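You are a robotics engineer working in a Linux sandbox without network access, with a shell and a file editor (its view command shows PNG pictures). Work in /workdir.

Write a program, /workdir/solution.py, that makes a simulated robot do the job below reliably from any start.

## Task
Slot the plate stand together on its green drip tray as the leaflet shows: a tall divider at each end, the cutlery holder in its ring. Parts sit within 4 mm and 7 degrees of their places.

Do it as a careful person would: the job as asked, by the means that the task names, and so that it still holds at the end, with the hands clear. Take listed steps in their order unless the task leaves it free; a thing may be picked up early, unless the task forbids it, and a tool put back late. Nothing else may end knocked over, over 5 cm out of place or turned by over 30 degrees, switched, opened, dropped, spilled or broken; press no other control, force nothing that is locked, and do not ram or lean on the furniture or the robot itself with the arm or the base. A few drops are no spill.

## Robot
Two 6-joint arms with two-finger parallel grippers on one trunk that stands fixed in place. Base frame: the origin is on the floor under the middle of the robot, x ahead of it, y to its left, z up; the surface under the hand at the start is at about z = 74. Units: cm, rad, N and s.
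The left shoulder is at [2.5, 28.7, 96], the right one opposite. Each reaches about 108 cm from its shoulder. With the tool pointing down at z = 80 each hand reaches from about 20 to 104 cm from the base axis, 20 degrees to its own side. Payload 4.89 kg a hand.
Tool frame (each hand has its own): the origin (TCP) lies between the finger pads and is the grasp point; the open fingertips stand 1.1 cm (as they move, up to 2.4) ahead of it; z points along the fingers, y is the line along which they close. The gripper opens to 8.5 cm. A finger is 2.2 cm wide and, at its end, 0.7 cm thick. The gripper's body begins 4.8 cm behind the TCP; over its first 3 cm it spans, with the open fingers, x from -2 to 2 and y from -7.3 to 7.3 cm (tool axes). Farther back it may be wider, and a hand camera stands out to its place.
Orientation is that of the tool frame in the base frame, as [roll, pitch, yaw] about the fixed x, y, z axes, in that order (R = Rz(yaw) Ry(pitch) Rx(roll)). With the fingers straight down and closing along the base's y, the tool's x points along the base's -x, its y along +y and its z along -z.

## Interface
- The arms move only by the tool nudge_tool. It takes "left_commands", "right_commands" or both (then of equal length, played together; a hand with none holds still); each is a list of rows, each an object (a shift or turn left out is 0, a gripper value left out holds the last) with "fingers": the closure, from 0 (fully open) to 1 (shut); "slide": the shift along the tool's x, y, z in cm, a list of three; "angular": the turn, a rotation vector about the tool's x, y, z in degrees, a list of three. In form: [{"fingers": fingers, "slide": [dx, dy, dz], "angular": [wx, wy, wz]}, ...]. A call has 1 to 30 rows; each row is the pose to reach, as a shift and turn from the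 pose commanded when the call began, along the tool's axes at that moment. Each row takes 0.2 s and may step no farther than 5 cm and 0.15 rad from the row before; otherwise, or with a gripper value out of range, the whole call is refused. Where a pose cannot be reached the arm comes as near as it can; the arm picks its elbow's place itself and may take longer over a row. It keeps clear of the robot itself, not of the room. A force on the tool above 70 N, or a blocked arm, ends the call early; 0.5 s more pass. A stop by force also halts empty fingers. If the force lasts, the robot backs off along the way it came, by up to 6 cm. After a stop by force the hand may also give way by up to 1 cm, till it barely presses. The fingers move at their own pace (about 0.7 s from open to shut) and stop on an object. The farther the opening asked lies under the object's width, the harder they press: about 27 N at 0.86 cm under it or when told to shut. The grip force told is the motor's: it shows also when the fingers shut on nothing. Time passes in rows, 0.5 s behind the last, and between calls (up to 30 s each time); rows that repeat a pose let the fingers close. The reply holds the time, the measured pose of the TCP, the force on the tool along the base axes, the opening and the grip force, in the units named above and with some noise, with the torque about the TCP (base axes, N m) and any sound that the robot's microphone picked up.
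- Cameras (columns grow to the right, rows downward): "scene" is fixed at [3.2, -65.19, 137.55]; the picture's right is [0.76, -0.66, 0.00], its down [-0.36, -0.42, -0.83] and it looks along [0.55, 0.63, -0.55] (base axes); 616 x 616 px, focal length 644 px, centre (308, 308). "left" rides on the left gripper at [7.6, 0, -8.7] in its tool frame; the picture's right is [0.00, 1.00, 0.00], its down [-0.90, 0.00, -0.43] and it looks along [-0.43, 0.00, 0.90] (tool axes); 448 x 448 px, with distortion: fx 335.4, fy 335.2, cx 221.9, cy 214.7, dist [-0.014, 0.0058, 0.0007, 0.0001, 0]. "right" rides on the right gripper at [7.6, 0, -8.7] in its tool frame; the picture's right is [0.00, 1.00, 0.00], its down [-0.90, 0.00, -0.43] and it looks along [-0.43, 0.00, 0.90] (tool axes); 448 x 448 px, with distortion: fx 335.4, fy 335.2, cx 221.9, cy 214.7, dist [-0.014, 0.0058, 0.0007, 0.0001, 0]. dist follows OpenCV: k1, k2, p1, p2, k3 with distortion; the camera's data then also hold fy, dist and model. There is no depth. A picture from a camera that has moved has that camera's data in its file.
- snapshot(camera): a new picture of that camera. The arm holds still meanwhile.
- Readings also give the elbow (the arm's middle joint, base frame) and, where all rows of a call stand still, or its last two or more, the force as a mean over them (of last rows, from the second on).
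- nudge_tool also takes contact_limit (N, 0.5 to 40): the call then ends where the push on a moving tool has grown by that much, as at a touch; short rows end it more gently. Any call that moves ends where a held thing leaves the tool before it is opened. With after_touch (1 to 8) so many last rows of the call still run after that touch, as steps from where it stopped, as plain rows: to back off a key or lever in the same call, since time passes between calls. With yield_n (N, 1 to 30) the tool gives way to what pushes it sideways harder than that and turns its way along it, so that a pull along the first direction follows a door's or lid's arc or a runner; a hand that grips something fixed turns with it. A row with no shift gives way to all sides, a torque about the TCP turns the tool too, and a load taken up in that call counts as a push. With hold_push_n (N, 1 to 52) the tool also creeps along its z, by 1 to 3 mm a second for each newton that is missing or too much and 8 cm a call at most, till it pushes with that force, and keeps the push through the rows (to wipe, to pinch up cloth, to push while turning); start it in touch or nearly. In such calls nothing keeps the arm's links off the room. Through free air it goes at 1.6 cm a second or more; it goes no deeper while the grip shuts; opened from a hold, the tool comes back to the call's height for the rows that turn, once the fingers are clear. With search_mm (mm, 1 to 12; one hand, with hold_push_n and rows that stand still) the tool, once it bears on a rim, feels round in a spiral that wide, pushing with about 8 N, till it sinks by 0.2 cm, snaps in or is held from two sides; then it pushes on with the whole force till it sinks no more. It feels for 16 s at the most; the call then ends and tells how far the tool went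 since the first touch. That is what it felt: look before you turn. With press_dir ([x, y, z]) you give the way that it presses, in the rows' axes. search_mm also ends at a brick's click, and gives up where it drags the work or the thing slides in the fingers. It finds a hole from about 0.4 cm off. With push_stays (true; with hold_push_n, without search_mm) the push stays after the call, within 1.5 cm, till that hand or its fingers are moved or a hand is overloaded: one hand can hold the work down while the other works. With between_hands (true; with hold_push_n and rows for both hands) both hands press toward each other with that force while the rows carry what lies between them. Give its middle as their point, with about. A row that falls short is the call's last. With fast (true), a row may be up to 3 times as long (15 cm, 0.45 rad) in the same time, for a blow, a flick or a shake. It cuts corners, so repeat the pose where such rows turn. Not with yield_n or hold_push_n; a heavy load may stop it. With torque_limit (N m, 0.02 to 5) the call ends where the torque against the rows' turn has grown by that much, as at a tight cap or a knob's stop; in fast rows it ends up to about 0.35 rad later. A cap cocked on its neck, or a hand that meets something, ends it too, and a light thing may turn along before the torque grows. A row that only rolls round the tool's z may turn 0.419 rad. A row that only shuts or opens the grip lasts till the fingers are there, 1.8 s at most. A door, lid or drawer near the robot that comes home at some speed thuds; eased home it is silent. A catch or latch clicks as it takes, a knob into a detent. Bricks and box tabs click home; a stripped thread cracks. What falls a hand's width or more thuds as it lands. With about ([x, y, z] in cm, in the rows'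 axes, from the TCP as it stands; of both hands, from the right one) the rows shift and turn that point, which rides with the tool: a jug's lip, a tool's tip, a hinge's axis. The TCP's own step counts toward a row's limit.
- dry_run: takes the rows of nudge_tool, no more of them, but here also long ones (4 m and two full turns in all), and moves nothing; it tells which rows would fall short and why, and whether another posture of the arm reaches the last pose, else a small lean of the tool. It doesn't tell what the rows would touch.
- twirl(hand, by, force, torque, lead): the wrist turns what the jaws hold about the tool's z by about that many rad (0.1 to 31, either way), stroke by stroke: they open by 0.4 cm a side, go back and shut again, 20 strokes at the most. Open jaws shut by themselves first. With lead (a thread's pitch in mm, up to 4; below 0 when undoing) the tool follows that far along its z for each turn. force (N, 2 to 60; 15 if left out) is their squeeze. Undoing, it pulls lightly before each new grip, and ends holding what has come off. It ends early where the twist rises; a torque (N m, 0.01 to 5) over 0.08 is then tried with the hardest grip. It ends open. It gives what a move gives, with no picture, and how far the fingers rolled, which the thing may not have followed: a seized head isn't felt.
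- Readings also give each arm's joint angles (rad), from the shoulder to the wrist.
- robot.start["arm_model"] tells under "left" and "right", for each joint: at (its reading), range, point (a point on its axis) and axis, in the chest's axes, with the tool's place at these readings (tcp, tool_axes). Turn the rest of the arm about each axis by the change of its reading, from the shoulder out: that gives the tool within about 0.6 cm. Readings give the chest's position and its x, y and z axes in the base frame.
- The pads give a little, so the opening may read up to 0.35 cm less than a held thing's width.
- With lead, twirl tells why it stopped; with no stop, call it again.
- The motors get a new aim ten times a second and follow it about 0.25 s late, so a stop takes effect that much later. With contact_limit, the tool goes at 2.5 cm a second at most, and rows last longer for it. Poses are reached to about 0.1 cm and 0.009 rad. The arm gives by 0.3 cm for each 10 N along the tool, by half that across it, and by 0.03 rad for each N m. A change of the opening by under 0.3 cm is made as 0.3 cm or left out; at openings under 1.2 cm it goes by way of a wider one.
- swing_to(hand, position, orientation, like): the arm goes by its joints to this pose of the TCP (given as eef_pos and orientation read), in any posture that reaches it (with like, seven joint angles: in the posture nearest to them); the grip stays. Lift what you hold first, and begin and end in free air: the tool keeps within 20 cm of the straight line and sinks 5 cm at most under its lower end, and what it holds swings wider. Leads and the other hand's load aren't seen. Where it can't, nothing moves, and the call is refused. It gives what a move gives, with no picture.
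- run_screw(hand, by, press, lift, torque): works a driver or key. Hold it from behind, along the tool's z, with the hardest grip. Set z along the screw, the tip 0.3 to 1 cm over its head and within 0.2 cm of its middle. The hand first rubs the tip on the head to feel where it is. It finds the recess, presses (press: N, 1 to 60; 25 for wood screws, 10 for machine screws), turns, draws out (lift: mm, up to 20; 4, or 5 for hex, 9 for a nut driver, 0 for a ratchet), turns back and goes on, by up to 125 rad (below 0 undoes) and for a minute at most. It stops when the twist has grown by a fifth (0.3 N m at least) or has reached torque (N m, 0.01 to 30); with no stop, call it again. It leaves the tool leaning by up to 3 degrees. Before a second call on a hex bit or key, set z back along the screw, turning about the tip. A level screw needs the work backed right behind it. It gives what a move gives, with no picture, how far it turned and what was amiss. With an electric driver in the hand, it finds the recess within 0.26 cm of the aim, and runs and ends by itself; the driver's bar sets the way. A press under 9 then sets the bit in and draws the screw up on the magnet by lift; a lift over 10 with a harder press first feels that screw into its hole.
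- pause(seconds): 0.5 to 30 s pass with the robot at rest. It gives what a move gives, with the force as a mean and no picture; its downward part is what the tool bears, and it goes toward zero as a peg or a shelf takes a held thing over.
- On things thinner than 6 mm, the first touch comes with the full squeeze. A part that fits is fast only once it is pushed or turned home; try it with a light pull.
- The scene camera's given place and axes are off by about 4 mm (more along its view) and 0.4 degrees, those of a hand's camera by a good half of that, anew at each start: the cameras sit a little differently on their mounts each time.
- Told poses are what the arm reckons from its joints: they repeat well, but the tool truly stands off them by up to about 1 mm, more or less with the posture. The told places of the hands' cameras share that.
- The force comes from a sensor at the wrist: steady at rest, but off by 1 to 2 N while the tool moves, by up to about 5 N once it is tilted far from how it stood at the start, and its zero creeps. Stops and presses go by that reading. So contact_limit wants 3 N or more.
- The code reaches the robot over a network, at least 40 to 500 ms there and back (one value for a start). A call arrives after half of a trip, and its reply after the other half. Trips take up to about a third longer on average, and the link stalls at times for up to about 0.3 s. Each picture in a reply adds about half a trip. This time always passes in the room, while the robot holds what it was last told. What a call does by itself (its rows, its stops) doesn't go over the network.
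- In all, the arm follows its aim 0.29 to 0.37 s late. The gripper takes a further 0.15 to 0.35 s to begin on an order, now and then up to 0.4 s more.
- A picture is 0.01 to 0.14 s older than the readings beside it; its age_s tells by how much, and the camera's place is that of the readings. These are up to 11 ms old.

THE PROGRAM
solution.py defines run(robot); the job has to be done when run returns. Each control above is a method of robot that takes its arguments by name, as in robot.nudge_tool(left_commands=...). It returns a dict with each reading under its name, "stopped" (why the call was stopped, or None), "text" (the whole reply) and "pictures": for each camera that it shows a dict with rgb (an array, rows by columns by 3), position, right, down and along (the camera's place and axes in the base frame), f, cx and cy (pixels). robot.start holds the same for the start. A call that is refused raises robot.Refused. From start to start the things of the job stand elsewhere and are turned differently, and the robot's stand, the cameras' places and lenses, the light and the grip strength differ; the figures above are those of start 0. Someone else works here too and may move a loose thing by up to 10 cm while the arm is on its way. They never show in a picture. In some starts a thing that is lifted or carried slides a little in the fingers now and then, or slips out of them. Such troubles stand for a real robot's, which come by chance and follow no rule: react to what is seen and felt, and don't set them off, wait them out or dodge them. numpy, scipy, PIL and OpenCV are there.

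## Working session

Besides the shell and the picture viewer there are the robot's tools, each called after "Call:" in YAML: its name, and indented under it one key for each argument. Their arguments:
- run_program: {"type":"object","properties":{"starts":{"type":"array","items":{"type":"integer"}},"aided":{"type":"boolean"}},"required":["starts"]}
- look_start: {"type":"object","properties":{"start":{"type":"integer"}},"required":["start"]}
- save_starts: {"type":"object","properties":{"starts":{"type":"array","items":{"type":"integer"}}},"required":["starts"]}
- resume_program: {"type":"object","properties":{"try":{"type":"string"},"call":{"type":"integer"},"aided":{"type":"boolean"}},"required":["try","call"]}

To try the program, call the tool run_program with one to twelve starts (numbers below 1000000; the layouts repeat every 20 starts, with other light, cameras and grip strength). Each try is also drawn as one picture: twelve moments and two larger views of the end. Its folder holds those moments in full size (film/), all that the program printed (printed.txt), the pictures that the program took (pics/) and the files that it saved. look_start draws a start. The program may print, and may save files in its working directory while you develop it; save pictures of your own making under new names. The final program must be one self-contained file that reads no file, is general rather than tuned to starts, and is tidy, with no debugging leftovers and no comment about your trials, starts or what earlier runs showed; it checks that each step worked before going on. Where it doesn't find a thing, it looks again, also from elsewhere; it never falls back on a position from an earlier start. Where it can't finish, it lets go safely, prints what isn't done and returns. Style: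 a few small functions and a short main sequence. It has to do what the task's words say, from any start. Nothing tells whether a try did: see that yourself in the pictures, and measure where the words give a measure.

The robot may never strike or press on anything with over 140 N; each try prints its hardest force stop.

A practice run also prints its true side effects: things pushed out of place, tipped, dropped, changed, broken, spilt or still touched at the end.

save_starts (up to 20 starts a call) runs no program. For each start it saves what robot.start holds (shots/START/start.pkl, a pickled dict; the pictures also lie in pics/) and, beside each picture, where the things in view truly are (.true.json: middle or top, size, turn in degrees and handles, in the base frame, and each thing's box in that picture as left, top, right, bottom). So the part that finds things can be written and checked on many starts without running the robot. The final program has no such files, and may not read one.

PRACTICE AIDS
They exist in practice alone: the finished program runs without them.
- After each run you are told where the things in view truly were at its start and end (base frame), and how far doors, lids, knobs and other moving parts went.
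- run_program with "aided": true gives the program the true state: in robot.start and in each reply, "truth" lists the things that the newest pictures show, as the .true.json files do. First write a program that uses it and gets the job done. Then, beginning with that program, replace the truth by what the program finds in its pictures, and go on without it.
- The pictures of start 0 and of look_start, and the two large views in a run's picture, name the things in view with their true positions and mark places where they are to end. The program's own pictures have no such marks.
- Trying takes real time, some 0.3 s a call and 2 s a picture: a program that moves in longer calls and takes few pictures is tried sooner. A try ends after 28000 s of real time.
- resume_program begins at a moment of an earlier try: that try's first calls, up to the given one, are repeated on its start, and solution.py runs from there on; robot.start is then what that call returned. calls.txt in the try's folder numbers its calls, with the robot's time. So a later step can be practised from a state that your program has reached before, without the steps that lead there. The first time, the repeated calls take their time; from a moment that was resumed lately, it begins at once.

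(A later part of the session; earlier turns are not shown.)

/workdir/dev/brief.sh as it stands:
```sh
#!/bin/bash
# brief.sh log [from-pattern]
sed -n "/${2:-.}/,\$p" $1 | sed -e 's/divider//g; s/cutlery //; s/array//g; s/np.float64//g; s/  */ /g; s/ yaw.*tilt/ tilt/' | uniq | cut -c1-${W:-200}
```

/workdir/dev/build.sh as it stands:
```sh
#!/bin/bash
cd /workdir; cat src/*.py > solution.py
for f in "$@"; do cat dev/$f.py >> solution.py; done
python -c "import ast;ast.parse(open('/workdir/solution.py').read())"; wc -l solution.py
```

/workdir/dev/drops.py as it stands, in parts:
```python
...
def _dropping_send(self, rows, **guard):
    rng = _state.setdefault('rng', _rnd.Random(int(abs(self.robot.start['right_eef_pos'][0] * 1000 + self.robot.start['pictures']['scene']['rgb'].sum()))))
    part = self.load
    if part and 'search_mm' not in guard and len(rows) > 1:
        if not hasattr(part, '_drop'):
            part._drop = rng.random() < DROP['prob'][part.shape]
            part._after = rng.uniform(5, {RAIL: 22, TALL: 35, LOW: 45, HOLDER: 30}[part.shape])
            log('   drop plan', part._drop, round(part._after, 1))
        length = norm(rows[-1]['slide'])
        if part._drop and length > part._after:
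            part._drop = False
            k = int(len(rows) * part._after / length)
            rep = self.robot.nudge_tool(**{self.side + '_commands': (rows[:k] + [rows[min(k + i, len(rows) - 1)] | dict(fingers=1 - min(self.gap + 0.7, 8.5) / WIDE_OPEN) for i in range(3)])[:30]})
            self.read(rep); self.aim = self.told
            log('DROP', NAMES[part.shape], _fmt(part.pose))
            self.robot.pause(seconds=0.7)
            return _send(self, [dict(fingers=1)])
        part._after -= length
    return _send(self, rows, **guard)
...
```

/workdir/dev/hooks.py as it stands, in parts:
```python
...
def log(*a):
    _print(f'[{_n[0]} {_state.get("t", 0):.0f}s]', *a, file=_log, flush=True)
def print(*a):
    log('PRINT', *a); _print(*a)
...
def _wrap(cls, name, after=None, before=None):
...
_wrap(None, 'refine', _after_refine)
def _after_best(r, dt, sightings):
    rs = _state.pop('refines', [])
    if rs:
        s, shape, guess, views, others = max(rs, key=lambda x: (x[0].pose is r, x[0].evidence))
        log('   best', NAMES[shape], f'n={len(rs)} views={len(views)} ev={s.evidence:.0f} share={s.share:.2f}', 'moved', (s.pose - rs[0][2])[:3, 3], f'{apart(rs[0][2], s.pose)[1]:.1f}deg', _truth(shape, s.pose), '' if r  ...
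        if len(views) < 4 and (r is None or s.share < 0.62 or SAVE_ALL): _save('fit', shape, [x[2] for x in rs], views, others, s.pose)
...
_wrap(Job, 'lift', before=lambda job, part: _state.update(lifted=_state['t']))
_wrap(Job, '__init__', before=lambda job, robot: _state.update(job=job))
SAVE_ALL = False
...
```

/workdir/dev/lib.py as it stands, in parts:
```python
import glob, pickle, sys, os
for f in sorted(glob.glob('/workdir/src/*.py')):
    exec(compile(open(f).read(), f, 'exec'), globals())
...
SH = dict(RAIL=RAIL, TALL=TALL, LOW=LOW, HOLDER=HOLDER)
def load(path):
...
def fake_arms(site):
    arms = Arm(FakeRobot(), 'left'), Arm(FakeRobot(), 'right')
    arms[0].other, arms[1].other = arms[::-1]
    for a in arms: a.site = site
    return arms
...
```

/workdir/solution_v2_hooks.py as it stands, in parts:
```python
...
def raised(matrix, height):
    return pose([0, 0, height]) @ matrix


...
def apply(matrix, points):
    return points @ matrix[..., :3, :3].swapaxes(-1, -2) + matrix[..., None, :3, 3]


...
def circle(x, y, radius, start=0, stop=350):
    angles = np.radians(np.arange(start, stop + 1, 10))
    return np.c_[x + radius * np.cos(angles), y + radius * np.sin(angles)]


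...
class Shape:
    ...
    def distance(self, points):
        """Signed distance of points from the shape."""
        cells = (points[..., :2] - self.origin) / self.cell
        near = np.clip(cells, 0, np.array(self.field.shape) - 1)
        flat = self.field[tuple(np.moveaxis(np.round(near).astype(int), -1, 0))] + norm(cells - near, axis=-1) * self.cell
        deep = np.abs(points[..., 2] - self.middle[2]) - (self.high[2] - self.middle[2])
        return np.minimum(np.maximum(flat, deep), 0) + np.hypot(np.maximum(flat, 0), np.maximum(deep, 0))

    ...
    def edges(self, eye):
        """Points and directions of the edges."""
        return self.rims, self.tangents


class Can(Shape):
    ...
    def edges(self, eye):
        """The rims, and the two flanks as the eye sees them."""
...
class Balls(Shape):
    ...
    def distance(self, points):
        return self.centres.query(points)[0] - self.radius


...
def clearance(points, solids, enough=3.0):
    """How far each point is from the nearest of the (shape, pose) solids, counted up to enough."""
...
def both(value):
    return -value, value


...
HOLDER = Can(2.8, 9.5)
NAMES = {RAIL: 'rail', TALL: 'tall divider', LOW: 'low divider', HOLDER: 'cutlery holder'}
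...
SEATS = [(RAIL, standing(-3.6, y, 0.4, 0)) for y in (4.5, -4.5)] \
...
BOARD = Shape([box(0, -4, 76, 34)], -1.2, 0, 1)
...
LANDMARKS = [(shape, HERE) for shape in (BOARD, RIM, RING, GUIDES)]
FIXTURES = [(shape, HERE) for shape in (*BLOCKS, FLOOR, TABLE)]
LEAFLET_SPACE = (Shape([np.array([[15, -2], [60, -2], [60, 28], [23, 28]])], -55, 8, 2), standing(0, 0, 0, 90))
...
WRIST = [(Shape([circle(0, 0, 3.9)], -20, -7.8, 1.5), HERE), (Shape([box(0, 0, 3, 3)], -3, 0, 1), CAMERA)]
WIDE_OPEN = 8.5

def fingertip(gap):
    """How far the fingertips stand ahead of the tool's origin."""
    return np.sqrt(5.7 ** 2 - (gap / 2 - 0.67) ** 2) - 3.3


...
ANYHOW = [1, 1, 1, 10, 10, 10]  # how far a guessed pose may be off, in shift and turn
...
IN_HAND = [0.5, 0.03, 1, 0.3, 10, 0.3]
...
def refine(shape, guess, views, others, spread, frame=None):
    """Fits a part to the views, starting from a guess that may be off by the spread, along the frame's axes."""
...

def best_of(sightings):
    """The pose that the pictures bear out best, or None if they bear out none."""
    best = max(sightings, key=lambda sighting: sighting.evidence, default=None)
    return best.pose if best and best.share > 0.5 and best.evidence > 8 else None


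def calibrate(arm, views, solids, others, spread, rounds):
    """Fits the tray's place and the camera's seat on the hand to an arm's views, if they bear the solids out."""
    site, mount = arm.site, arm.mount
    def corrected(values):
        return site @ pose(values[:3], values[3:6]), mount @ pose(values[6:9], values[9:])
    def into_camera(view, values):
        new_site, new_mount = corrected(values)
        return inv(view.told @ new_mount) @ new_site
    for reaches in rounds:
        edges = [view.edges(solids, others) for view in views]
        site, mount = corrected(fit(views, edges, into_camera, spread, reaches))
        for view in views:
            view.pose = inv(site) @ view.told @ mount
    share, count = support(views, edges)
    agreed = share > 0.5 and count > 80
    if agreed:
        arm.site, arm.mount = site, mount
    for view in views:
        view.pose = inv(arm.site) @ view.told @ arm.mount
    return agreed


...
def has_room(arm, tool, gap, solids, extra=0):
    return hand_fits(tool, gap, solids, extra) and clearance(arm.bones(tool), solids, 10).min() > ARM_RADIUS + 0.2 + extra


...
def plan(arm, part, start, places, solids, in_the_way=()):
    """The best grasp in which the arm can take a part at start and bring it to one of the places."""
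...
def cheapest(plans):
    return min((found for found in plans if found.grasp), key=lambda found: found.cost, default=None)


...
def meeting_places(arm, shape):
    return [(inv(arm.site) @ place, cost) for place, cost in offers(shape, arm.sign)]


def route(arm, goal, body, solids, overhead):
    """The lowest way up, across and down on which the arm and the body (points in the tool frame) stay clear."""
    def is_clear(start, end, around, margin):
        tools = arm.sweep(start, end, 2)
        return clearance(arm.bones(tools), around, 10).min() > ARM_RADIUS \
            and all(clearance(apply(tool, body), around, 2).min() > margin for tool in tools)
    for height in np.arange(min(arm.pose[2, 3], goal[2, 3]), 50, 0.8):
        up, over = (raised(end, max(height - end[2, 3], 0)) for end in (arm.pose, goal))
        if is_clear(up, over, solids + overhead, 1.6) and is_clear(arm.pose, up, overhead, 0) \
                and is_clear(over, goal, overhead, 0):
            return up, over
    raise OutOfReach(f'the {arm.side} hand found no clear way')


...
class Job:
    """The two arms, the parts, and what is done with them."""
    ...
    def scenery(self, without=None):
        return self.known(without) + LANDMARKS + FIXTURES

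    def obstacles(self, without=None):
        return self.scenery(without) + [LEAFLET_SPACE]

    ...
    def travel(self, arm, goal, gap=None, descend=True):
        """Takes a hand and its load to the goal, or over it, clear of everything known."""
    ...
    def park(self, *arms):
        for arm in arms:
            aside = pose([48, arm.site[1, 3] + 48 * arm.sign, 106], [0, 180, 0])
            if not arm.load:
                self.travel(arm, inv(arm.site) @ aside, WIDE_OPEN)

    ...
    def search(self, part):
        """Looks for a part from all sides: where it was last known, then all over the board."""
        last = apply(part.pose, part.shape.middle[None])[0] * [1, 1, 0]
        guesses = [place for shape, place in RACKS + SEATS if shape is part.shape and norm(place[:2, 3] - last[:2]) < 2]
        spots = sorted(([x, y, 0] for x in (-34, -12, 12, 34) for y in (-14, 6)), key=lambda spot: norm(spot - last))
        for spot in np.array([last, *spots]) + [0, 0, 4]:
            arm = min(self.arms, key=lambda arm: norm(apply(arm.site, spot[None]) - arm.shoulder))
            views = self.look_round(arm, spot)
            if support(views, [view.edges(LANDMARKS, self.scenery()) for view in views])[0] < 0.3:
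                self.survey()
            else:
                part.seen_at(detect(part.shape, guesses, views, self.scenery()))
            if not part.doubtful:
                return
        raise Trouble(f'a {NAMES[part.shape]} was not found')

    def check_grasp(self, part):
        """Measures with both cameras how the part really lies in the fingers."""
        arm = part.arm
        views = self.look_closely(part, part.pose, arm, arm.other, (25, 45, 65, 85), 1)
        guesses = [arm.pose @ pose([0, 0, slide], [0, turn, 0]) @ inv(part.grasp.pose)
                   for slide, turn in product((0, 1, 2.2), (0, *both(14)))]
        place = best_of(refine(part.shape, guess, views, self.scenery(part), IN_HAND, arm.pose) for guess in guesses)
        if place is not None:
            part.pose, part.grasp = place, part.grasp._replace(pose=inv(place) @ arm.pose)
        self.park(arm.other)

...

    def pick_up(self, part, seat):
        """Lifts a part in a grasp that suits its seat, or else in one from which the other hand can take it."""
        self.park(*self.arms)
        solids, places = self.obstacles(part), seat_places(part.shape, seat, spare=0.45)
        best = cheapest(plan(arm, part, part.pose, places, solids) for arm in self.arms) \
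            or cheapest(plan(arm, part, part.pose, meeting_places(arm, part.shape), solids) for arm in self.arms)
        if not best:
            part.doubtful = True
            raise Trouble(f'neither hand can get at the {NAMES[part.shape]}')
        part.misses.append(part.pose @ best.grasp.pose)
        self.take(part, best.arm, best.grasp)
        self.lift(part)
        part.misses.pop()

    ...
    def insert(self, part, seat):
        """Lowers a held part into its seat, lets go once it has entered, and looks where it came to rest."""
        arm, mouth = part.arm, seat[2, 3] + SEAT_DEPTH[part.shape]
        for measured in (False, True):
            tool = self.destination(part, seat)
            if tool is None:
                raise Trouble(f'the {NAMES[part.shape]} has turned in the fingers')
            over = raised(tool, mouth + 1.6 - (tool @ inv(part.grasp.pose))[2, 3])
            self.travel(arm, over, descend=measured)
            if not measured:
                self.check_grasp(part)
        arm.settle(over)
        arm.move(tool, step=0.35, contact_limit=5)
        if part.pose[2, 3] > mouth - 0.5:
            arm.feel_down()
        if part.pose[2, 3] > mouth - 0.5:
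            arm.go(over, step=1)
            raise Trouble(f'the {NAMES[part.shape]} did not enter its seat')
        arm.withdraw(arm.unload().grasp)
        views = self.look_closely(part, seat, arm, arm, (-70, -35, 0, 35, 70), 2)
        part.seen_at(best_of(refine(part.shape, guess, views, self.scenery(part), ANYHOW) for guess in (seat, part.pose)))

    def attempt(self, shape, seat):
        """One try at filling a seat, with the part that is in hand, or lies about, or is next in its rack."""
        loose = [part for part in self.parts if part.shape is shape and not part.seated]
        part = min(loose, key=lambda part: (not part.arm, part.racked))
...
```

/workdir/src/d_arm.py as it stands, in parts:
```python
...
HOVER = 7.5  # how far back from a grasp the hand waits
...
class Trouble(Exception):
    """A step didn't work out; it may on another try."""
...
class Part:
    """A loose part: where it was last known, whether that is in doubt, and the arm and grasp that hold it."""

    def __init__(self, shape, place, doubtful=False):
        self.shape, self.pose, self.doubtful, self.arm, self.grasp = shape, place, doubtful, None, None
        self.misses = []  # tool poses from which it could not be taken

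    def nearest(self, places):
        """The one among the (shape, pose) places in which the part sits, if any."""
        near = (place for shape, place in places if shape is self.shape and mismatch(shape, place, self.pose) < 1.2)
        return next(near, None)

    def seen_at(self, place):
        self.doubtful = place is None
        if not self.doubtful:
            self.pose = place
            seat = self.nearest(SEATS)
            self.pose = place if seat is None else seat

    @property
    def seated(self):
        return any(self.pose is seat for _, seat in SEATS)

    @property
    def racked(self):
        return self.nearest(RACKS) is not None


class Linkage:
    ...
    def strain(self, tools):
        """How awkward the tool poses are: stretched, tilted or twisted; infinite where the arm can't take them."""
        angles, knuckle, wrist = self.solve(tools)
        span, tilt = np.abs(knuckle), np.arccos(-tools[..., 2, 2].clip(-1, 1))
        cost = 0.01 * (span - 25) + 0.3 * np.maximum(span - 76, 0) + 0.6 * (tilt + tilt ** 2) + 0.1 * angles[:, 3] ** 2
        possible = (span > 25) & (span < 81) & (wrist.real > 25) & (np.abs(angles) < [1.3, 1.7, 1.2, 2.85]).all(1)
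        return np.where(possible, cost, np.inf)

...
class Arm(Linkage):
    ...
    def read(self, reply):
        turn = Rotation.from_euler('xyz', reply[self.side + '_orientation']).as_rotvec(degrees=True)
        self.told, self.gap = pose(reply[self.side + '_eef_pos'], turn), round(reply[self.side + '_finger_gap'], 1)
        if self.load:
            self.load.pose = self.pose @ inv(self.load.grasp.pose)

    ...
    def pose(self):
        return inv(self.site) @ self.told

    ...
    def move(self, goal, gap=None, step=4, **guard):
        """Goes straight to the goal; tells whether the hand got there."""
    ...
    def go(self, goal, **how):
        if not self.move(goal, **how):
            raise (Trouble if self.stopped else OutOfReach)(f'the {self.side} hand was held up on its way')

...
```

```bash
cd /workdir; cp -r src src_v2; cat > dev/ed.py <<'E'
def sub(path, old, new):
    path = '/workdir/' + path
    s = open(path).read(); assert s.count(old) == 1, (path, old, s.count(old)); open(path, 'w').write(s.replace(old, new))
def between(path, a, b, new):
    path = '/workdir/' + path
    s = open(path).read(); i = s.index(a); j = s.index(b, i); open(path, 'w').write(s[:i] + new + s[j:])
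A, B, V, D, P, J = ('src/' + n + '.py' for n in ('a_geometry', 'b_kit', 'c_vision', 'd_arm', 'e_plan', 'f_job'))
E
python - <<'E'
exec(open('/workdir/dev/ed.py').read())
sub(B, "WIDE_OPEN = 8.5", "SHUT, WIDE_OPEN = 0.1, 8.5")
sub(P, "def route(", '''def way_into_the_open(part, solids):
    """The level shift along which a part can slide and after which it has the most room above it."""
    rims = apply(part.pose, part.shape.rims)
    def merit(way):
        blocked = clearance(rims + [0, 0, 0.3] + np.linspace(0.2 * way, way, 9)[:, None], solids).min() < -0.1
        return clearance(rims + way + [0, 0, 5], solids, 8).mean() - 0.03 * norm(rims.mean(0) + way) - 5 * blocked
    return max((length * np.r_[way, 0] for way in circle(0, 0, 1)[::3] for length in (3, 6)), key=merit)


def touch_from_above(part, arms, near, way, solids):
    """An arm and a tool pose that set the shut fingertips on a part, near a point, with room to follow the way."""
    plumbs = apply(part.pose, np.vstack([part.shape.middle, part.shape.rims]))[:, None].repeat(220, 1)
    plumbs[..., 2] = np.linspace(20, -2, 220)
    spots = plumbs[np.arange(len(plumbs)), (clearance(plumbs, [(part.shape, part.pose)]) < 0.1).argmax(1)]
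    for spot in sorted(spots, key=lambda spot: norm((spot - near)[:2])):
        tools = [pose(spot + [0, 0, fingertip(SHUT)], [0, 0, heading]) @ pose(turn=[0, 180, 0]) for heading in range(0, 360, 45)]
        for arm, tool in sorted(product(arms, tools), key=lambda option: option[0].strain(option[1])):
            if arm.strain(tool) < np.inf and all(has_room(arm, pose(way * share) @ tool, SHUT, solids) for share in (0, 0.5, 1)):
                return arm, tool
    raise Trouble(f'neither hand can get at the {NAMES[part.shape]}')


def route(''')
sub(J, '''        if not best:
            part.doubtful = True
            raise Trouble(f'neither hand can get at the {NAMES[part.shape]}')
''', '''        if not best:
            self.press(part, part.middle, way_into_the_open(part, solids), 6)
            raise Trouble(f'the {NAMES[part.shape]} had to be drawn into the open')
''')
sub(J, '''    def pick_up(self''', '''    def press(self, part, near, way, force):
        """Presses on a part with the shut fingertips, near a point, and draws it along the way."""
        try:
            arm, tool = touch_from_above(part, self.arms, near, way, self.obstacles(part))
            self.park(arm.other)
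            self.travel(arm, raised(tool, 2.5), SHUT)
        finally:
            part.doubtful = True
        arm.move(raised(tool, -0.6), step=0.35, contact_limit=4)
        arm.move(pose(way) @ arm.pose, step=0.3, hold_push_n=force)
        arm.go(raised(arm.pose, HOVER))

    def pick_up(self''')
sub(J, '''        part.seen_at(best_of(refine(part.shape, guess, views, self.scenery(part), ANYHOW) for guess in (seat, part.pose)))
''', '''        part.seen_at(best_of(refine(part.shape, guess, views, self.scenery(part), ANYHOW) for guess in (seat, part.pose)))
        if not (part.seated or part.doubtful) and part.shape is not HOLDER and part.pose[2, 3] < mouth - 0.5:
            highest = max(apply(part.pose, part.shape.marks), key=lambda corner: corner[2])
            self.press(part, (part.middle + highest) / 2, np.zeros(3), 15)
''')
sub(D, '''    @property
    def seated(self):''', '''    @property
    def middle(self):
        return self.pose[:3] @ [*self.shape.middle, 1]

    @property
    def seated(self):''')
sub(J, "last = apply(part.pose, part.shape.middle[None])[0] * [1, 1, 0]", "last = part.middle * [1, 1, 0]")
sub(J, "product((0, 1, 2.2), (0, *both(14)))", "product(range(4), (0, *both(14)))")
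sub(J, '''        place = best_of(refine(part.shape, guess, views, self.scenery(part), IN_HAND, arm.pose) for guess in guesses)
''', '''        place = best_of([refine(part.shape, guess, views, self.scenery(part), IN_HAND, arm.pose) for guess in guesses], 0.42)
''')
between(V, "def best_of(", "def calibrate(", '''def best_of(sightings, share=0.5):
    """The pose that the pictures bear out best, or None if they bear out less than the share of its edges."""
    best = max(sightings, key=lambda sighting: sighting.evidence, default=None)
    return best.pose if best and best.share > share and best.evidence > 8 else None


''')
sub('dev/hooks.py', "def _after_best(r, dt, sightings):", "def _after_best(r, dt, sightings, *a):")
sub('dev/hooks.py', "_wrap(Job, '__init__'", "_wrap(Job, 'press', before=lambda job, part, near, way, force: log('PRESS', NAMES[part.shape], near, way, force))\n_wrap(Job, '__init__'")
E
cat > dev/t_drag.py <<'E'
exec(open('/workdir/dev/lib.py').read())
import time
for f in sys.argv[1:]:
    d = pickle.load(open(f, 'rb'))
    shape, place = SH[d['shape']], d['result']
    arms = fake_arms(d['views'][0]['site'])
    solids = [(SH[s], p) for s, p in d['others']] + LANDMARKS + FIXTURES + [LEAFLET_SPACE]
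    part = Part(shape, place); t=time.time()
    way = way_into_the_open(part, solids)
    arm, tool = touch_from_above(part, arms, part.middle, way, solids)
    print(part.middle, way, arm.side, tool[:3,3], tool[:3,0], time.time()-t)
    best = cheapest(plan(a, part, pose(way) @ place, meeting_places(a, shape), solids) for a in arms)
    print('  after:', best and (best.cost, best.grasp.width))
E
python dev/t_drag.py runs/016_start8/detect_0192.pkl runs/016_start17/detect_0254.pkl runs/015_start7/detect_0496.pkl; dev/build.sh hooks drops
```

```text
[ 2.34 -0.05  5.23] [-5.2 -3.   0. ] right [ 2.34 -0.05  8.  ] [ 1. -0. -0.] 0.06799101829528809
  after: (np.float64(6.853120693450434), np.float64(7.45))
[-0.67 -0.    5.25] [-3.  -5.2  0. ] right [-0.67 -0.    8.1 ] [-0. -1. -0.] 0.06846737861633301
  after: (np.float64(6.4300108908234535), np.float64(7.45))
[-15.09  -0.36   8.69] [-6.  0.  0.] right [-15.47  -0.35  14.83] [-0. -1. -0.] 0.07280635833740234
  after: (np.float64(1.8735832253150755), np.float64(0.8))
1295 solution.py
```

```bash
cd /workdir; cat > dev/state.py <<'E'


# ======== development: state for a resumed run ========
SEATED, LOST, LAST, UPTO = 4, 4, pose([3, 0, 5]), 5
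_init = Job.__init__
def _resumed(self, robot):
    _init(self, robot)
    for part, (_, seat) in list(zip(self.parts, SEATS))[:SEATED]:
        part.pose = seat
    self.parts[LOST].pose, self.parts[LOST].doubtful = LAST, True
Job.__init__ = _resumed
_inst = Job.install
Job.install = lambda self, shape, seat: _inst(self, shape, seat) if any(seat is s for _, s in SEATS[:UPTO]) else None
E
dev/build.sh hooks state
```

```text
1274 solution.py
```

Call:
resume_program:
  try: "016_start8"
  call: 178
  aided: true

```text
start 8: the program ran to its end; ended at 587 s after 106 calls; force stops 0; side effects: none; picture: runs/018_start8/film.png
truly, at the start (base frame, cm): slotted rail middle [55.3, -17.0, 77.4], turned -90.0 degrees; slotted rail middle [50.8, -17.0, 77.4], turned -90.0 degrees; low divider middle [66.8, 19.0, 78.9], turned -90.0 degrees; low divider middle [66.8, 16.0, 78.9], turned -90.0 degrees; low divider middle [66.8, 13.0, 78.9], turned -90.0 degrees; low divider middle [66.8, 10.0, 78.9], turned -90.0 degrees; low divider middle [66.8, 7.0, 78.9], turned -90.0 degrees; low divider middle [66.8, 4.0, 78.9], turned -90.0 degrees; tall divider middle [70.8, -39.5, 80.9], turned -90.0 degrees; tall divider middle [70.8, -44.0, 80.9], turned -90.0 degrees; cutlery holder middle [48.6, -48.2, 79.9], turned 18.0 degrees; drip tray middle [68.8, -17.0, 76.1], turned -90.0 degrees; plate stand board middle [64.8, -17.0, 75.9], turned -90.0 degrees
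truly, at the end (base frame, cm): slotted rail middle [73.2, -13.3, 77.8], turned -90.0 degrees; slotted rail middle [64.2, -13.3, 77.8], turned -90.0 degrees; low divider middle [66.8, 19.0, 78.9], turned -90.0 degrees; low divider middle [66.8, 16.0, 78.9], turned -90.0 degrees; low divider middle [66.8, 13.0, 78.9], turned -90.0 degrees; low divider middle [66.8, 10.0, 78.9], turned -90.0 degrees; low divider middle [66.8, 7.0, 78.9], turned -90.0 degrees; low divider middle [68.7, -20.8, 80.1], turned -90.0 degrees; tall divider middle [68.7, -2.8, 82.1], turned -90.0 degrees; tall divider middle [68.7, -23.8, 82.1], turned -90.0 degrees; cutlery holder middle [48.6, -48.2, 79.9], turned 18.0 degrees
the low divider had to be drawn into the open; trying again
Not in place: low divider, low divider, low divider, low divider, low divider, cutlery holder
```

```bash
cd /workdir; W=200 dev/brief.sh runs/018_start8/log.txt detect | grep -v "n=1 "
```

```text
[20 392s] detect low 6 views None 2.8s
[20 392s] best holder n=12 views=6 ev=179 share=0.74 moved [ -3.96 3.01 -15.53] 154.3deg ERR [-0.21 -0.16 -0.11] tilt 0 
[20 392s] detect holder 6 views [ 31.39 -20.23 -0.09] [ 0. -0. 44.] ERR [-0.21 -0.16 -0.11] tilt 0 2.5s
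[37 429s] calibrate left 6 True [ 68.75 -17.09 75.16] [ 0.01 0.01 -90.14] [-0.05 0.1 -0.32] [-0.23 0.07 -0.04]
[37 429s] best low n=12 views=6 ev=385 share=0.83 moved [-0.01 -0.1 -0.91] 178.8deg ERR [-0.18 -0.03 -0.04] tilt 90 
[37 429s] detect low 6 views [ 6.12 -0.07 5.19] [ 127. -127. -0.] ERR [-0.18 -0.03 -0.04] tilt 90 3.2s
[37 429s] ===== rail [-3.6 4.5 0.4]
[37 429s] ===== rail [-3.6 -4.5 0.4]
[37 429s] ===== tall [-14.1 0. 1.2]
[37 429s] ===== tall [6.9 0. 1.2]
[37 429s] ===== low [3.9 0. 1.2]
[39 438s] PRESS low [ 2.36 -0.07 5.23] [-5.2 -3. 0. ] 6
[42 450s] note {'stopped': 'touch'}
[44 456s] PRINT the low had to be drawn into the open; trying again
[58 482s] best low n=14 views=6 ev=507 share=0.84 moved [-1.47 -1.11 4.03] 90.6deg ERR [-0.13 -0.09 -0.05] tilt 90 
[58 482s] detect low 6 views [ 2.43 -1.11 5.23] [-0. -0. 99.] ERR [-0.13 -0.09 -0.05] tilt 90 3.1s
[60 490s] take low right w 7.5 tip [-0. 3.4 -1.55] z [ 0.21 0.04 -0.98] posture [ 16. 1. -12. -7.] cost 4.69
[68 510s] plan low left w 0.8 tip [-3. 5.4 0. ] z [ 0.68 0.27 -0.68] posture [-12. -31. -37. 29.] cost 5.55 1.2s
[74 521s] best low n=12 views=2 ev=77 share=0.73 moved [ 0.07 0.05 -0.09] 0.1deg ERR [-0.24 -0.14 0.03] tilt 45 
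[76 527s] plan low left w 0.8 tip [-3. 5.4 0. ] z [ 0.69 0.27 -0.68] posture [-12. -31. -38. 29.] cost 5.56 1.2s
[76 527s] take low left w 0.8 tip [-3. 5.4 0. ] z [ 0.69 0.27 -0.68] posture [-12. -31. -38. 29.] cost 3.02
[81 540s] withdraw right part at [-14.34 -10.57 24.09] gap 7.4
[91 559s] best low n=12 views=2 ev=64 share=0.83 moved [0.08 0.05 0.04] 0.4deg ERR [-0.16 -0.06 -0.06] tilt 0 
[97 571s] withdraw left part at [ 3.92 -0.02 3.55] gap 0.8
[105 583s] best low n=2 views=3 ev=192 share=0.88 moved [ 0.04 -0.01 -0.03] 0.2deg ERR [-0.16 -0.09 -0.04] tilt 0 
[106 587s] PRINT Not in place: low , low , low , low , low , holder
[106 587s] cpu 27.108461697
```

View /workdir/runs/018_start8/film.png

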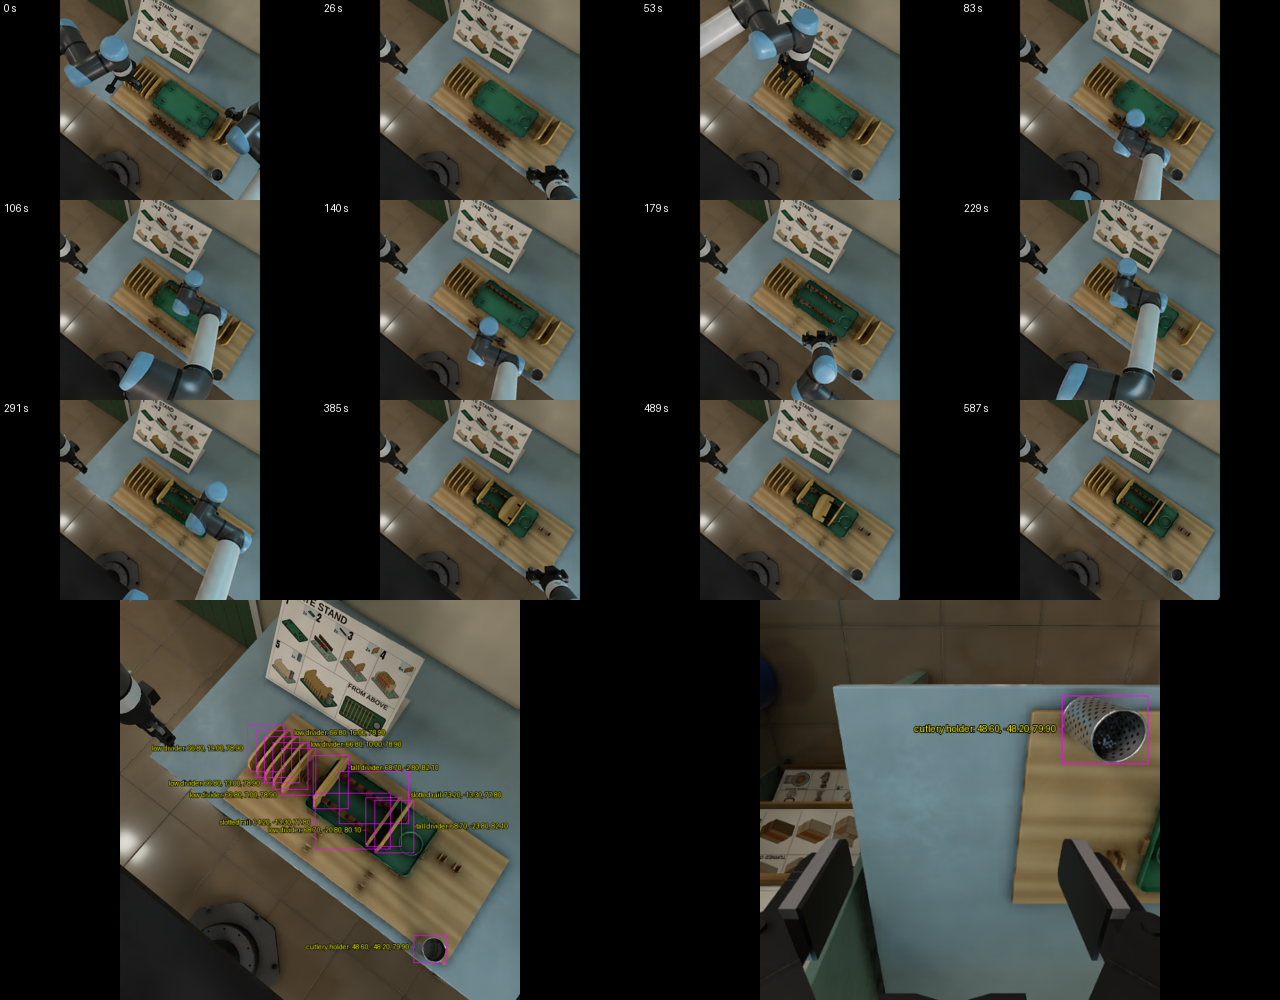

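```bash
cd /workdir; python - <<'E'
exec(open('/workdir/dev/ed.py').read())
sub(P, '''        blocked = clearance(rims + [0, 0, 0.3] + np.linspace(0.2 * way, way, 9)[:, None], solids).min() < -0.1
        return clearance(rims + way + [0, 0, 5], solids, 8).mean() - 0.03 * norm(rims.mean(0) + way) - 5 * blocked
''', '''        blocked = clearance(rims + [0, 0, 0.3] + np.linspace(0.2 * way, way, 9)[:, None], solids).min() < -0.1
        overhang = BOARD.distance((rims + way) * [1, 1, 0]).max()
        return clearance(rims + way + [0, 0, 5], solids, 8).mean() - 5 * blocked - 2 * overhang
''')
E
grep "detect cutlery" runs/017_start47/log.txt | cut -c1-120; ls runs/017_start47/film | tr '\n' ' '; python - <<'E'
import cv2,glob,numpy as np
fs=sorted(glob.glob('/workdir/runs/017_start47/film/*'))[:12]
ims=[cv2.resize(cv2.imread(f),(300,300)) for f in fs]
cv2.imwrite('/workdir/dev/out.png',np.vstack([np.hstack(ims[i:i+4]) for i in (0,4,8)]))
E
```

```text
[21 35s] detect cutlery holder 6 views [ 27.91 -15.86   0.01] [ 0. -0. 62.]  3.6s
[345 671s] detect cutlery holder 6 views [31.12 -9.81  0.03] [-0.  0. 76.]  2.8s
00_0s.png 01_23s.png 02_57s.png 03_101s.png 04_133s.png 05_171s.png 06_218s.png 07_275s.png 08_346s.png 09_491s.png 10_611s.png 11_730s.png 
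```

View /workdir/dev/out.png

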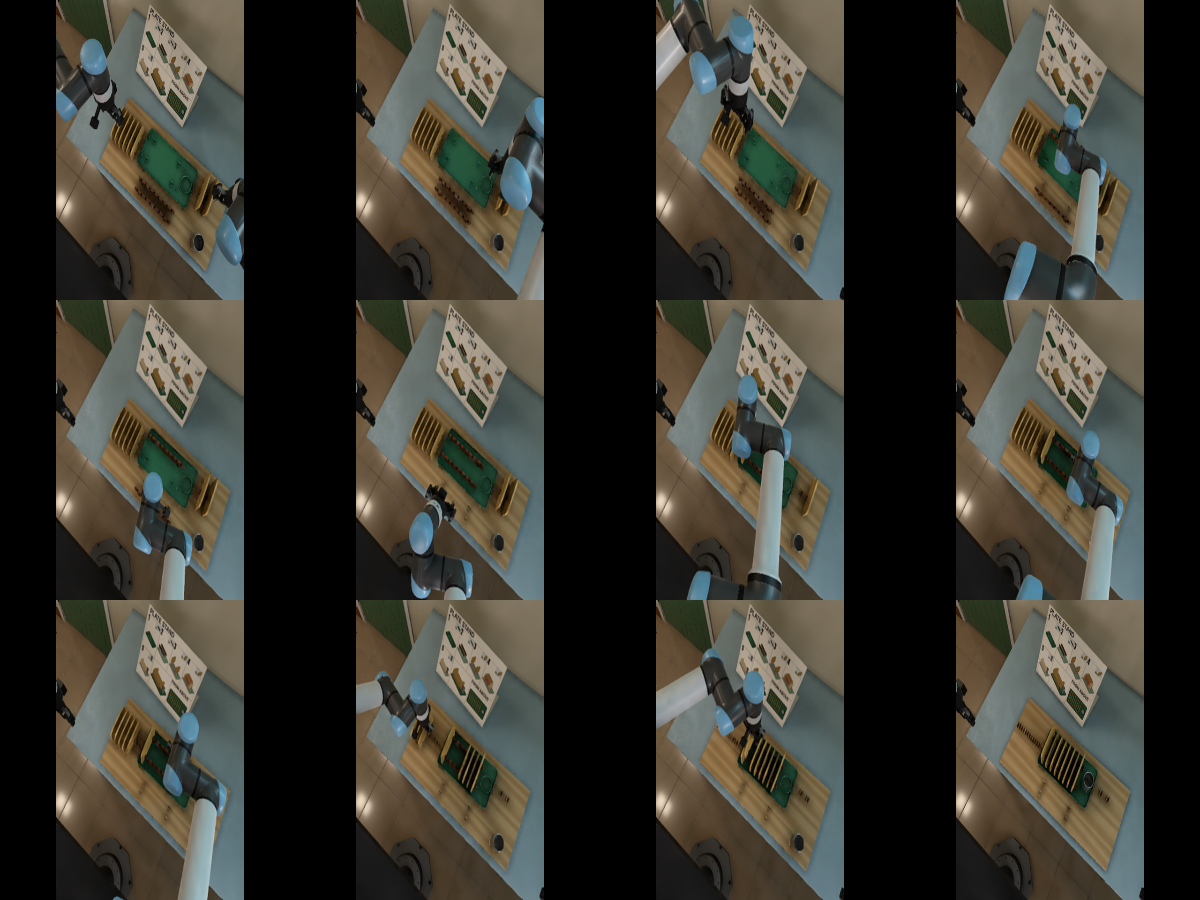

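```bash
cd /workdir; sed -i 's/rng.uniform(5, {RAIL: 22, TALL: 35, LOW: 45, HOLDER: 30}/rng.uniform(4.5, {RAIL: 20, TALL: 28, LOW: 30, HOLDER: 24}/; s/min(self.gap + 0.7, 8.5)/min(self.gap + 1.0, 8.5)/' dev/drops.py; dev/build.sh hooks drops
```

```text
1296 solution.py
```

Call:
run_program:
  starts: [22,27,28,29,30,31,32,35]
  aided: true

```text
start 22: the program ran to its end; ended at 1039 s after 484 calls; force stops 0; side effects: none; picture: runs/019_start22/film.png
truly, at the start (base frame, cm): slotted rail middle [65.3, -17.0, 77.4], turned -90.0 degrees; slotted rail middle [60.8, -17.0, 77.4], turned -90.0 degrees; low divider middle [76.8, 19.0, 78.9], turned -90.0 degrees; low divider middle [76.8, 16.0, 78.9], turned -90.0 degrees; low divider middle [76.8, 13.0, 78.9], turned -90.0 degrees; low divider middle [76.8, 10.0, 78.9], turned -90.0 degrees; low divider middle [76.8, 7.0, 78.9], turned -90.0 degrees; low divider middle [76.8, 4.0, 78.9], turned -90.0 degrees; tall divider middle [80.8, -39.5, 80.9], turned -90.0 degrees; tall divider middle [80.8, -44.0, 80.9], turned -90.0 degrees; cutlery holder middle [62.6, -40.5, 79.9], turned -41.0 degrees; plate stand board middle [74.8, -17.0, 75.9], turned -90.0 degrees; drip tray middle [78.8, -17.0, 76.1], turned -90.0 degrees
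truly, at the end (base frame, cm): slotted rail middle [83.3, -13.5, 77.8], turned -90.0 degrees; slotted rail middle [74.3, -13.5, 77.8], turned -90.0 degrees; low divider middle [78.8, -6.0, 80.1], turned -90.0 degrees; low divider middle [78.7, -9.0, 80.1], turned -90.0 degrees; low divider middle [78.8, -12.0, 80.1], turned -90.0 degrees; low divider middle [78.8, -15.0, 80.1], turned -90.0 degrees; low divider middle [78.8, -18.0, 80.1], turned -90.0 degrees; low divider middle [78.8, -21.0, 80.1], turned -90.0 degrees; tall divider middle [78.8, -3.0, 82.1], turned -90.0 degrees; tall divider middle [78.7, -24.0, 82.1], turned -90.0 degrees; cutlery holder middle [78.6, -30.3, 80.3], turned -12.0 degrees
the low divider slipped out of the right hand; trying again
the low divider slipped out of the right hand; trying again
the low divider had to be drawn into the open; trying again
the low divider slipped out of the left hand; trying again
the cutlery holder did not enter its seat; trying again
The plate stand is complete.

start 27: the program ran to its end; ended at 986 s after 498 calls; force stops 0; side effects: none; picture: runs/019_start27/film.png
truly, at the start (base frame, cm): slotted rail middle [55.3, -17.0, 77.4], turned -90.0 degrees; slotted rail middle [50.8, -17.0, 77.4], turned -90.0 degrees; low divider middle [66.8, 19.0, 78.9], turned -90.0 degrees; low divider middle [66.8, 16.0, 78.9], turned -90.0 degrees; low divider middle [66.8, 13.0, 78.9], turned -90.0 degrees; low divider middle [66.8, 10.0, 78.9], turned -90.0 degrees; low divider middle [66.8, 7.0, 78.9], turned -90.0 degrees; low divider middle [66.8, 4.0, 78.9], turned -90.0 degrees; tall divider middle [70.8, -39.5, 80.9], turned -90.0 degrees; tall divider middle [70.8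, -44.0, 80.9], turned -90.0 degrees; cutlery holder middle [52.9, -44.9, 79.9], turned -14.0 degrees; plate stand board middle [64.8, -17.0, 75.9], turned -90.0 degrees; drip tray middle [68.8, -17.0, 76.1], turned -90.0 degrees
truly, at the end (base frame, cm): slotted rail middle [73.2, -13.5, 77.8], turned -90.0 degrees; slotted rail middle [64.2, -13.6, 77.8], turned -90.0 degrees; low divider middle [68.7, -6.1, 80.1], turned -90.0 degrees; low divider middle [68.7, -9.1, 80.1], turned -90.0 degrees; low divider middle [68.7, -12.1, 80.1], turned -90.0 degrees; low divider middle [68.7, -15.1, 80.1], turned -90.0 degrees; low divider middle [68.6, -18.1, 80.1], turned -90.0 degrees; low divider middle [68.7, -21.0, 80.1], turned -90.0 degrees; tall divider middle [68.7, -3.0, 82.1], turned -90.0 degrees; tall divider middle [68.7, -24.0, 82.1], turned -90.0 degrees; cutlery holder middle [68.7, -30.3, 80.3], turned 83.0 degrees
the tall divider slipped out of the right hand; trying again
the low divider slipped out of the right hand; trying again
the low divider slipped out of the right hand; trying again
the low divider slipped out of the left hand; trying again
the cutlery holder slipped out of the right hand; trying again
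The plate stand is complete.

start 28: the program ran to its end; ended at 1194 s after 484 calls; force stops 0; side effects: none; picture: runs/019_start28/film.png
truly, at the start (base frame, cm): slotted rail middle [55.3, -17.0, 77.4], turned -90.0 degrees; slotted rail middle [50.8, -17.0, 77.4], turned -90.0 degrees; low divider middle [66.8, 19.0, 78.9], turned -90.0 degrees; low divider middle [66.8, 16.0, 78.9], turned -90.0 degrees; low divider middle [66.8, 13.0, 78.9], turned -90.0 degrees; low divider middle [66.8, 10.0, 78.9], turned -90.0 degrees; low divider middle [66.8, 7.0, 78.9], turned -90.0 degrees; low divider middle [66.8, 4.0, 78.9], turned -90.0 degrees; tall divider middle [70.8, -39.5, 80.9], turned -90.0 degrees; tall divider middle [70.8, -44.0, 80.9], turned -90.0 degrees; cutlery holder middle [48.6, -48.2, 79.9], turned 18.0 degrees; drip tray middle [68.8, -17.0, 76.1], turned -90.0 degrees; plate stand board middle [64.8, -17.0, 75.9], turned -90.0 degrees
truly, at the end (base frame, cm): slotted rail middle [73.2, -13.4, 77.8], turned -90.0 degrees; slotted rail middle [64.2, -13.4, 77.8], turned -90.0 degrees; low divider middle [68.7, -5.9, 80.1], turned -90.0 degrees; low divider middle [68.7, -8.9, 80.1], turned -90.0 degrees; low divider middle [68.7, -11.9, 80.1], turned -90.0 degrees; low divider middle [68.7, -14.9, 80.1], turned -90.0 degrees; low divider middle [68.7, -17.9, 80.1], turned -90.0 degrees; low divider middle [68.7, -20.9, 80.1], turned -90.0 degrees; tall divider middle [68.7, -2.9, 82.1], turned -90.0 degrees; tall divider middle [68.7, -23.9, 82.1], turned -90.0 degrees; cutlery holder middle [68.6, -30.3, 80.3], turned -32.0 degrees
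the low divider slipped out of the right hand; trying again
the low divider slipped out of the left hand; trying again
the low divider slipped out of the left hand; trying again
the low divider slipped out of the left hand; trying again
the cutlery holder slipped out of the right hand; trying again
The plate stand is complete.

start 29: the program ran to its end; ended at 930 s after 433 calls; force stops 0; side effects: none; picture: runs/019_start29/film.png
truly, at the start (base frame, cm): slotted rail middle [50.3, -12.0, 77.4], turned -90.0 degrees; slotted rail middle [45.8, -12.0, 77.4], turned -90.0 degrees; low divider middle [61.8, 24.0, 78.9], turned -90.0 degrees; low divider middle [61.8, 21.0, 78.9], turned -90.0 degrees; low divider middle [61.8, 18.0, 78.9], turned -90.0 degrees; low divider middle [61.8, 15.0, 78.9], turned -90.0 degrees; low divider middle [61.8, 12.0, 78.9], turned -90.0 degrees; low divider middle [61.8, 9.0, 78.9], turned -90.0 degrees; tall divider middle [65.8, -34.5, 80.9], turned -90.0 degrees; tall divider middle [65.8, -39.0, 80.9], turned -90.0 degrees; cutlery holder middle [47.4, -34.9, 79.9], turned -21.0 degrees; plate stand board middle [59.8, -12.0, 75.9], turned -90.0 degrees; drip tray middle [63.8, -12.0, 76.1], turned -90.0 degrees; plate stand leaflet middle [94.7, 12.8, 87.3], turned -89.0 degrees
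truly, at the end (base frame, cm): slotted rail middle [68.2, -8.4, 77.8], turned -90.0 degrees; slotted rail middle [59.2, -8.4, 77.8], turned -90.0 degrees; low divider middle [63.7, -0.9, 80.1], turned -90.0 degrees; low divider middle [63.7, -3.9, 80.1], turned -90.0 degrees; low divider middle [63.7, -6.8, 80.1], turned -90.0 degrees; low divider middle [63.7, -9.9, 80.1], turned -90.0 degrees; low divider middle [63.7, -12.8, 80.1], turned -90.0 degrees; low divider middle [63.7, -15.9, 80.1], turned -90.0 degrees; tall divider middle [63.7, 2.1, 82.1], turned -90.0 degrees; tall divider middle [63.7, -18.9, 82.1], turned -90.0 degrees; cutlery holder middle [63.5, -25.2, 80.3], turned 49.0 degrees
the low divider slipped out of the right hand; trying again
the low divider slipped out of the left hand; trying again
The plate stand is complete.

start 30: the program ran to its end; ended at 1000 s after 464 calls; force stops 0; side effects: none; picture: runs/019_start30/film.png
truly, at the start (base frame, cm): slotted rail middle [50.3, -17.0, 77.4], turned -90.0 degrees; slotted rail middle [45.8, -17.0, 77.4], turned -90.0 degrees; low divider middle [61.8, 19.0, 78.9], turned -90.0 degrees; low divider middle [61.8, 16.0, 78.9], turned -90.0 degrees; low divider middle [61.8, 13.0, 78.9], turned -90.0 degrees; low divider middle [61.8, 10.0, 78.9], turned -90.0 degrees; low divider middle [61.8, 7.0, 78.9], turned -90.0 degrees; low divider middle [61.8, 4.0, 78.9], turned -90.0 degrees; tall divider middle [65.8, -39.5, 80.9], turned -90.0 degrees; tall divider middle [65.8, -44.0, 80.9], turned -90.0 degrees; cutlery holder middle [44.3, -47.4, 79.9], turned -56.0 degrees; drip tray middle [63.8, -17.0, 76.1], turned -90.0 degrees; plate stand board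 middle [59.8, -17.0, 75.9], turned -90.0 degrees; plate stand leaflet middle [95.0, 2.3, 87.3], turned -102.0 degrees
truly, at the end (base frame, cm): slotted rail middle [68.2, -13.3, 77.8], turned -90.0 degrees; slotted rail middle [59.3, -13.2, 77.8], turned -90.0 degrees; low divider middle [63.7, -5.8, 80.1], turned -91.0 degrees; low divider middle [63.7, -8.8, 80.1], turned -91.0 degrees; low divider middle [63.7, -11.8, 80.1], turned -91.0 degrees; low divider middle [63.7, -14.8, 80.1], turned -91.0 degrees; low divider middle [63.7, -17.8, 80.1], turned -91.0 degrees; low divider middle [63.7, -20.8, 80.1], turned -91.0 degrees; tall divider middle [63.7, -2.8, 82.1], turned -91.0 degrees; tall divider middle [63.8, -23.8, 82.1], turned -91.0 degrees; cutlery holder middle [63.7, -30.3, 80.3], turned -40.0 degrees
the rail slipped out of the right hand; trying again
the low divider slipped out of the right hand; trying again
the low divider slipped out of the left hand; trying again
the cutlery holder slipped out of the right hand; trying again
The plate stand is complete.

start 31: the program ran to its end; ended at 1453 s after 618 calls; force stops 0; side effects: none; picture: runs/019_start31/film.png
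truly, at the start (base frame, cm): slotted rail middle [65.3, -12.0, 77.4], turned -90.0 degrees; slotted rail middle [60.8, -12.0, 77.4], turned -90.0 degrees; low divider middle [76.8, 24.0, 78.9], turned -90.0 degrees; low divider middle [76.8, 21.0, 78.9], turned -90.0 degrees; low divider middle [76.8, 18.0, 78.9], turned -90.0 degrees; low divider middle [76.8, 15.0, 78.9], turned -90.0 degrees; low divider middle [76.8, 12.0, 78.9], turned -90.0 degrees; low divider middle [76.8, 9.0, 78.9], turned -90.0 degrees; tall divider middle [80.8, -34.5, 80.9], turned -90.0 degrees; tall divider middle [80.8, -39.0, 80.9], turned -90.0 degrees; cutlery holder middle [63.9, -44.2, 79.9], turned -161.0 degrees; plate stand board middle [74.8, -12.0, 75.9], turned -90.0 degrees; drip tray middle [78.8, -12.0, 76.1], turned -90.0 degrees
truly, at the end (base frame, cm): slotted rail middle [83.2, -8.4, 77.8], turned -90.0 degrees; slotted rail middle [74.2, -8.4, 77.8], turned -90.0 degrees; low divider middle [78.8, -1.0, 80.1], turned -90.0 degrees; low divider middle [78.8, -3.9, 80.1], turned -90.0 degrees; low divider middle [78.8, -7.0, 80.1], turned -90.0 degrees; low divider middle [78.7, -10.0, 80.1], turned -90.0 degrees; low divider middle [78.7, -12.9, 80.1], turned 90.0 degrees; low divider middle [78.7, -15.9, 80.1], turned -90.0 degrees; tall divider middle [78.7, 2.1, 82.1], turned -90.0 degrees; tall divider middle [78.7, -19.0, 82.1], turned -90.0 degrees; cutlery holder middle [78.7, -25.4, 80.3], turned -84.0 degrees
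the rail slipped out of the right hand; trying again
the tall divider slipped out of the right hand; trying again
the low divider slipped out of the right hand; trying again
the low divider had to be drawn into the open; trying again
the low divider had to be drawn into the open; trying again
the low divider had to be drawn into the open; trying again
the low divider slipped out of the left hand; trying again
the cutlery holder is not where it was; trying again
the cutlery holder slipped out of the right hand; trying again
The plate stand is complete.

start 32: the program ran to its end; ended at 1016 s after 406 calls; force stops 0; side effects: none; picture: runs/019_start32/film.png
truly, at the start (base frame, cm): slotted rail middle [50.3, -12.0, 77.4], turned -90.0 degrees; slotted rail middle [45.8, -12.0, 77.4], turned -90.0 degrees; low divider middle [61.8, 24.0, 78.9], turned -90.0 degrees; low divider middle [61.8, 21.0, 78.9], turned -90.0 degrees; low divider middle [61.8, 18.0, 78.9], turned -90.0 degrees; low divider middle [61.8, 15.0, 78.9], turned -90.0 degrees; low divider middle [61.8, 12.0, 78.9], turned -90.0 degrees; low divider middle [61.8, 9.0, 78.9], turned -90.0 degrees; tall divider middle [65.8, -34.5, 80.9], turned -90.0 degrees; tall divider middle [65.8, -39.0, 80.9], turned -90.0 degrees; cutlery holder middle [53.3, -39.3, 79.9], turned 87.0 degrees; drip tray middle [63.8, -12.0, 76.1], turned -90.0 degrees; plate stand board middle [59.8, -12.0, 75.9], turned -90.0 degrees; plate stand leaflet middle [92.4, 2.4, 87.3], turned -90.0 degrees
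truly, at the end (base frame, cm): slotted rail middle [68.3, -8.4, 77.8], turned -90.0 degrees; slotted rail middle [59.3, -8.4, 77.8], turned -90.0 degrees; low divider middle [61.8, 24.0, 78.9], turned -90.0 degrees; low divider middle [61.8, 21.0, 78.9], turned -90.0 degrees; low divider middle [61.8, 18.0, 78.9], turned -90.0 degrees; low divider middle [61.8, 15.0, 78.9], turned -90.0 degrees; low divider middle [61.8, 12.1, 79.0], turned -90.0 degrees; low divider middle [58.9, 7.7, 77.9], turned -180.0 degrees; tall divider middle [63.8, 2.1, 82.1], turned -90.0 degrees; tall divider middle [63.8, -18.9, 82.1], turned -90.0 degrees; cutlery holder middle [53.3, -39.3, 79.9], turned 87.0 degrees
the rail slipped out of the right hand; trying again
the low divider slipped out of the right hand; trying again
the low divider had to be drawn into the open; trying again
the low divider had to be drawn into the open; trying again
the low divider had to be drawn into the open; trying again
the low divider had to be drawn into the open; trying again
the low divider had to be drawn into the open; trying again
the low divider had to be drawn into the open; trying again
the low divider had to be drawn into the open; trying again
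the low divider had to be drawn into the open; trying again
the low divider had to be drawn into the open; trying again
FAILED a low divider could not be seated
Giving up: a low divider could not be seated
Not in place: low divider, low divider, low divider, low divider, low divider, low divider, cutlery holder

start 35: the program ran to its end; ended at 1006 s after 499 calls; force stops 0; side effects: none; picture: runs/019_start35/film.png
truly, at the start (base frame, cm): slotted rail middle [55.3, -2.0, 77.4], turned -90.0 degrees; slotted rail middle [50.8, -2.0, 77.4], turned -90.0 degrees; low divider middle [66.8, 34.0, 78.9], turned -90.0 degrees; low divider middle [66.8, 31.0, 78.9], turned -90.0 degrees; low divider middle [66.8, 28.0, 78.9], turned -90.0 degrees; low divider middle [66.8, 25.0, 78.9], turned -90.0 degrees; low divider middle [66.8, 22.0, 78.9], turned -90.0 degrees; low divider middle [66.8, 19.0, 78.9], turned -90.0 degrees; tall divider middle [70.8, -24.5, 80.9], turned -90.0 degrees; tall divider middle [70.8, -29.0, 80.9], turned -90.0 degrees; cutlery holder middle [51.5, -31.1, 79.9], turned -52.0 degrees; drip tray middle [68.8, -2.0, 76.1], turned -90.0 degrees; plate stand board middle [64.8, -2.0, 75.9], turned -90.0 degrees
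truly, at the end (base frame, cm): slotted rail middle [73.4, 1.5, 77.8], turned -90.0 degrees; slotted rail middle [64.4, 1.5, 77.8], turned -90.0 degrees; low divider middle [68.9, 9.0, 80.1], turned -90.0 degrees; low divider middle [68.9, 6.0, 80.1], turned -90.0 degrees; low divider middle [68.9, 3.0, 80.1], turned -90.0 degrees; low divider middle [68.9, 0.0, 80.1], turned -90.0 degrees; low divider middle [68.8, -3.0, 80.1], turned -90.0 degrees; low divider middle [68.9, -6.0, 80.1], turned -90.0 degrees; tall divider middle [68.8, 12.0, 82.1], turned -90.0 degrees; tall divider middle [68.9, -9.0, 82.1], turned -90.0 degrees; cutlery holder middle [68.9, -15.3, 80.3], turned 131.0 degrees
the rail slipped out of the right hand; trying again
the rail slipped out of the right hand; trying again
the tall divider slipped out of the right hand; trying again
the tall divider slipped out of the right hand; trying again
the low divider slipped out of the left hand; trying again
the cutlery holder slipped out of the right hand; trying again
The plate stand is complete.
```

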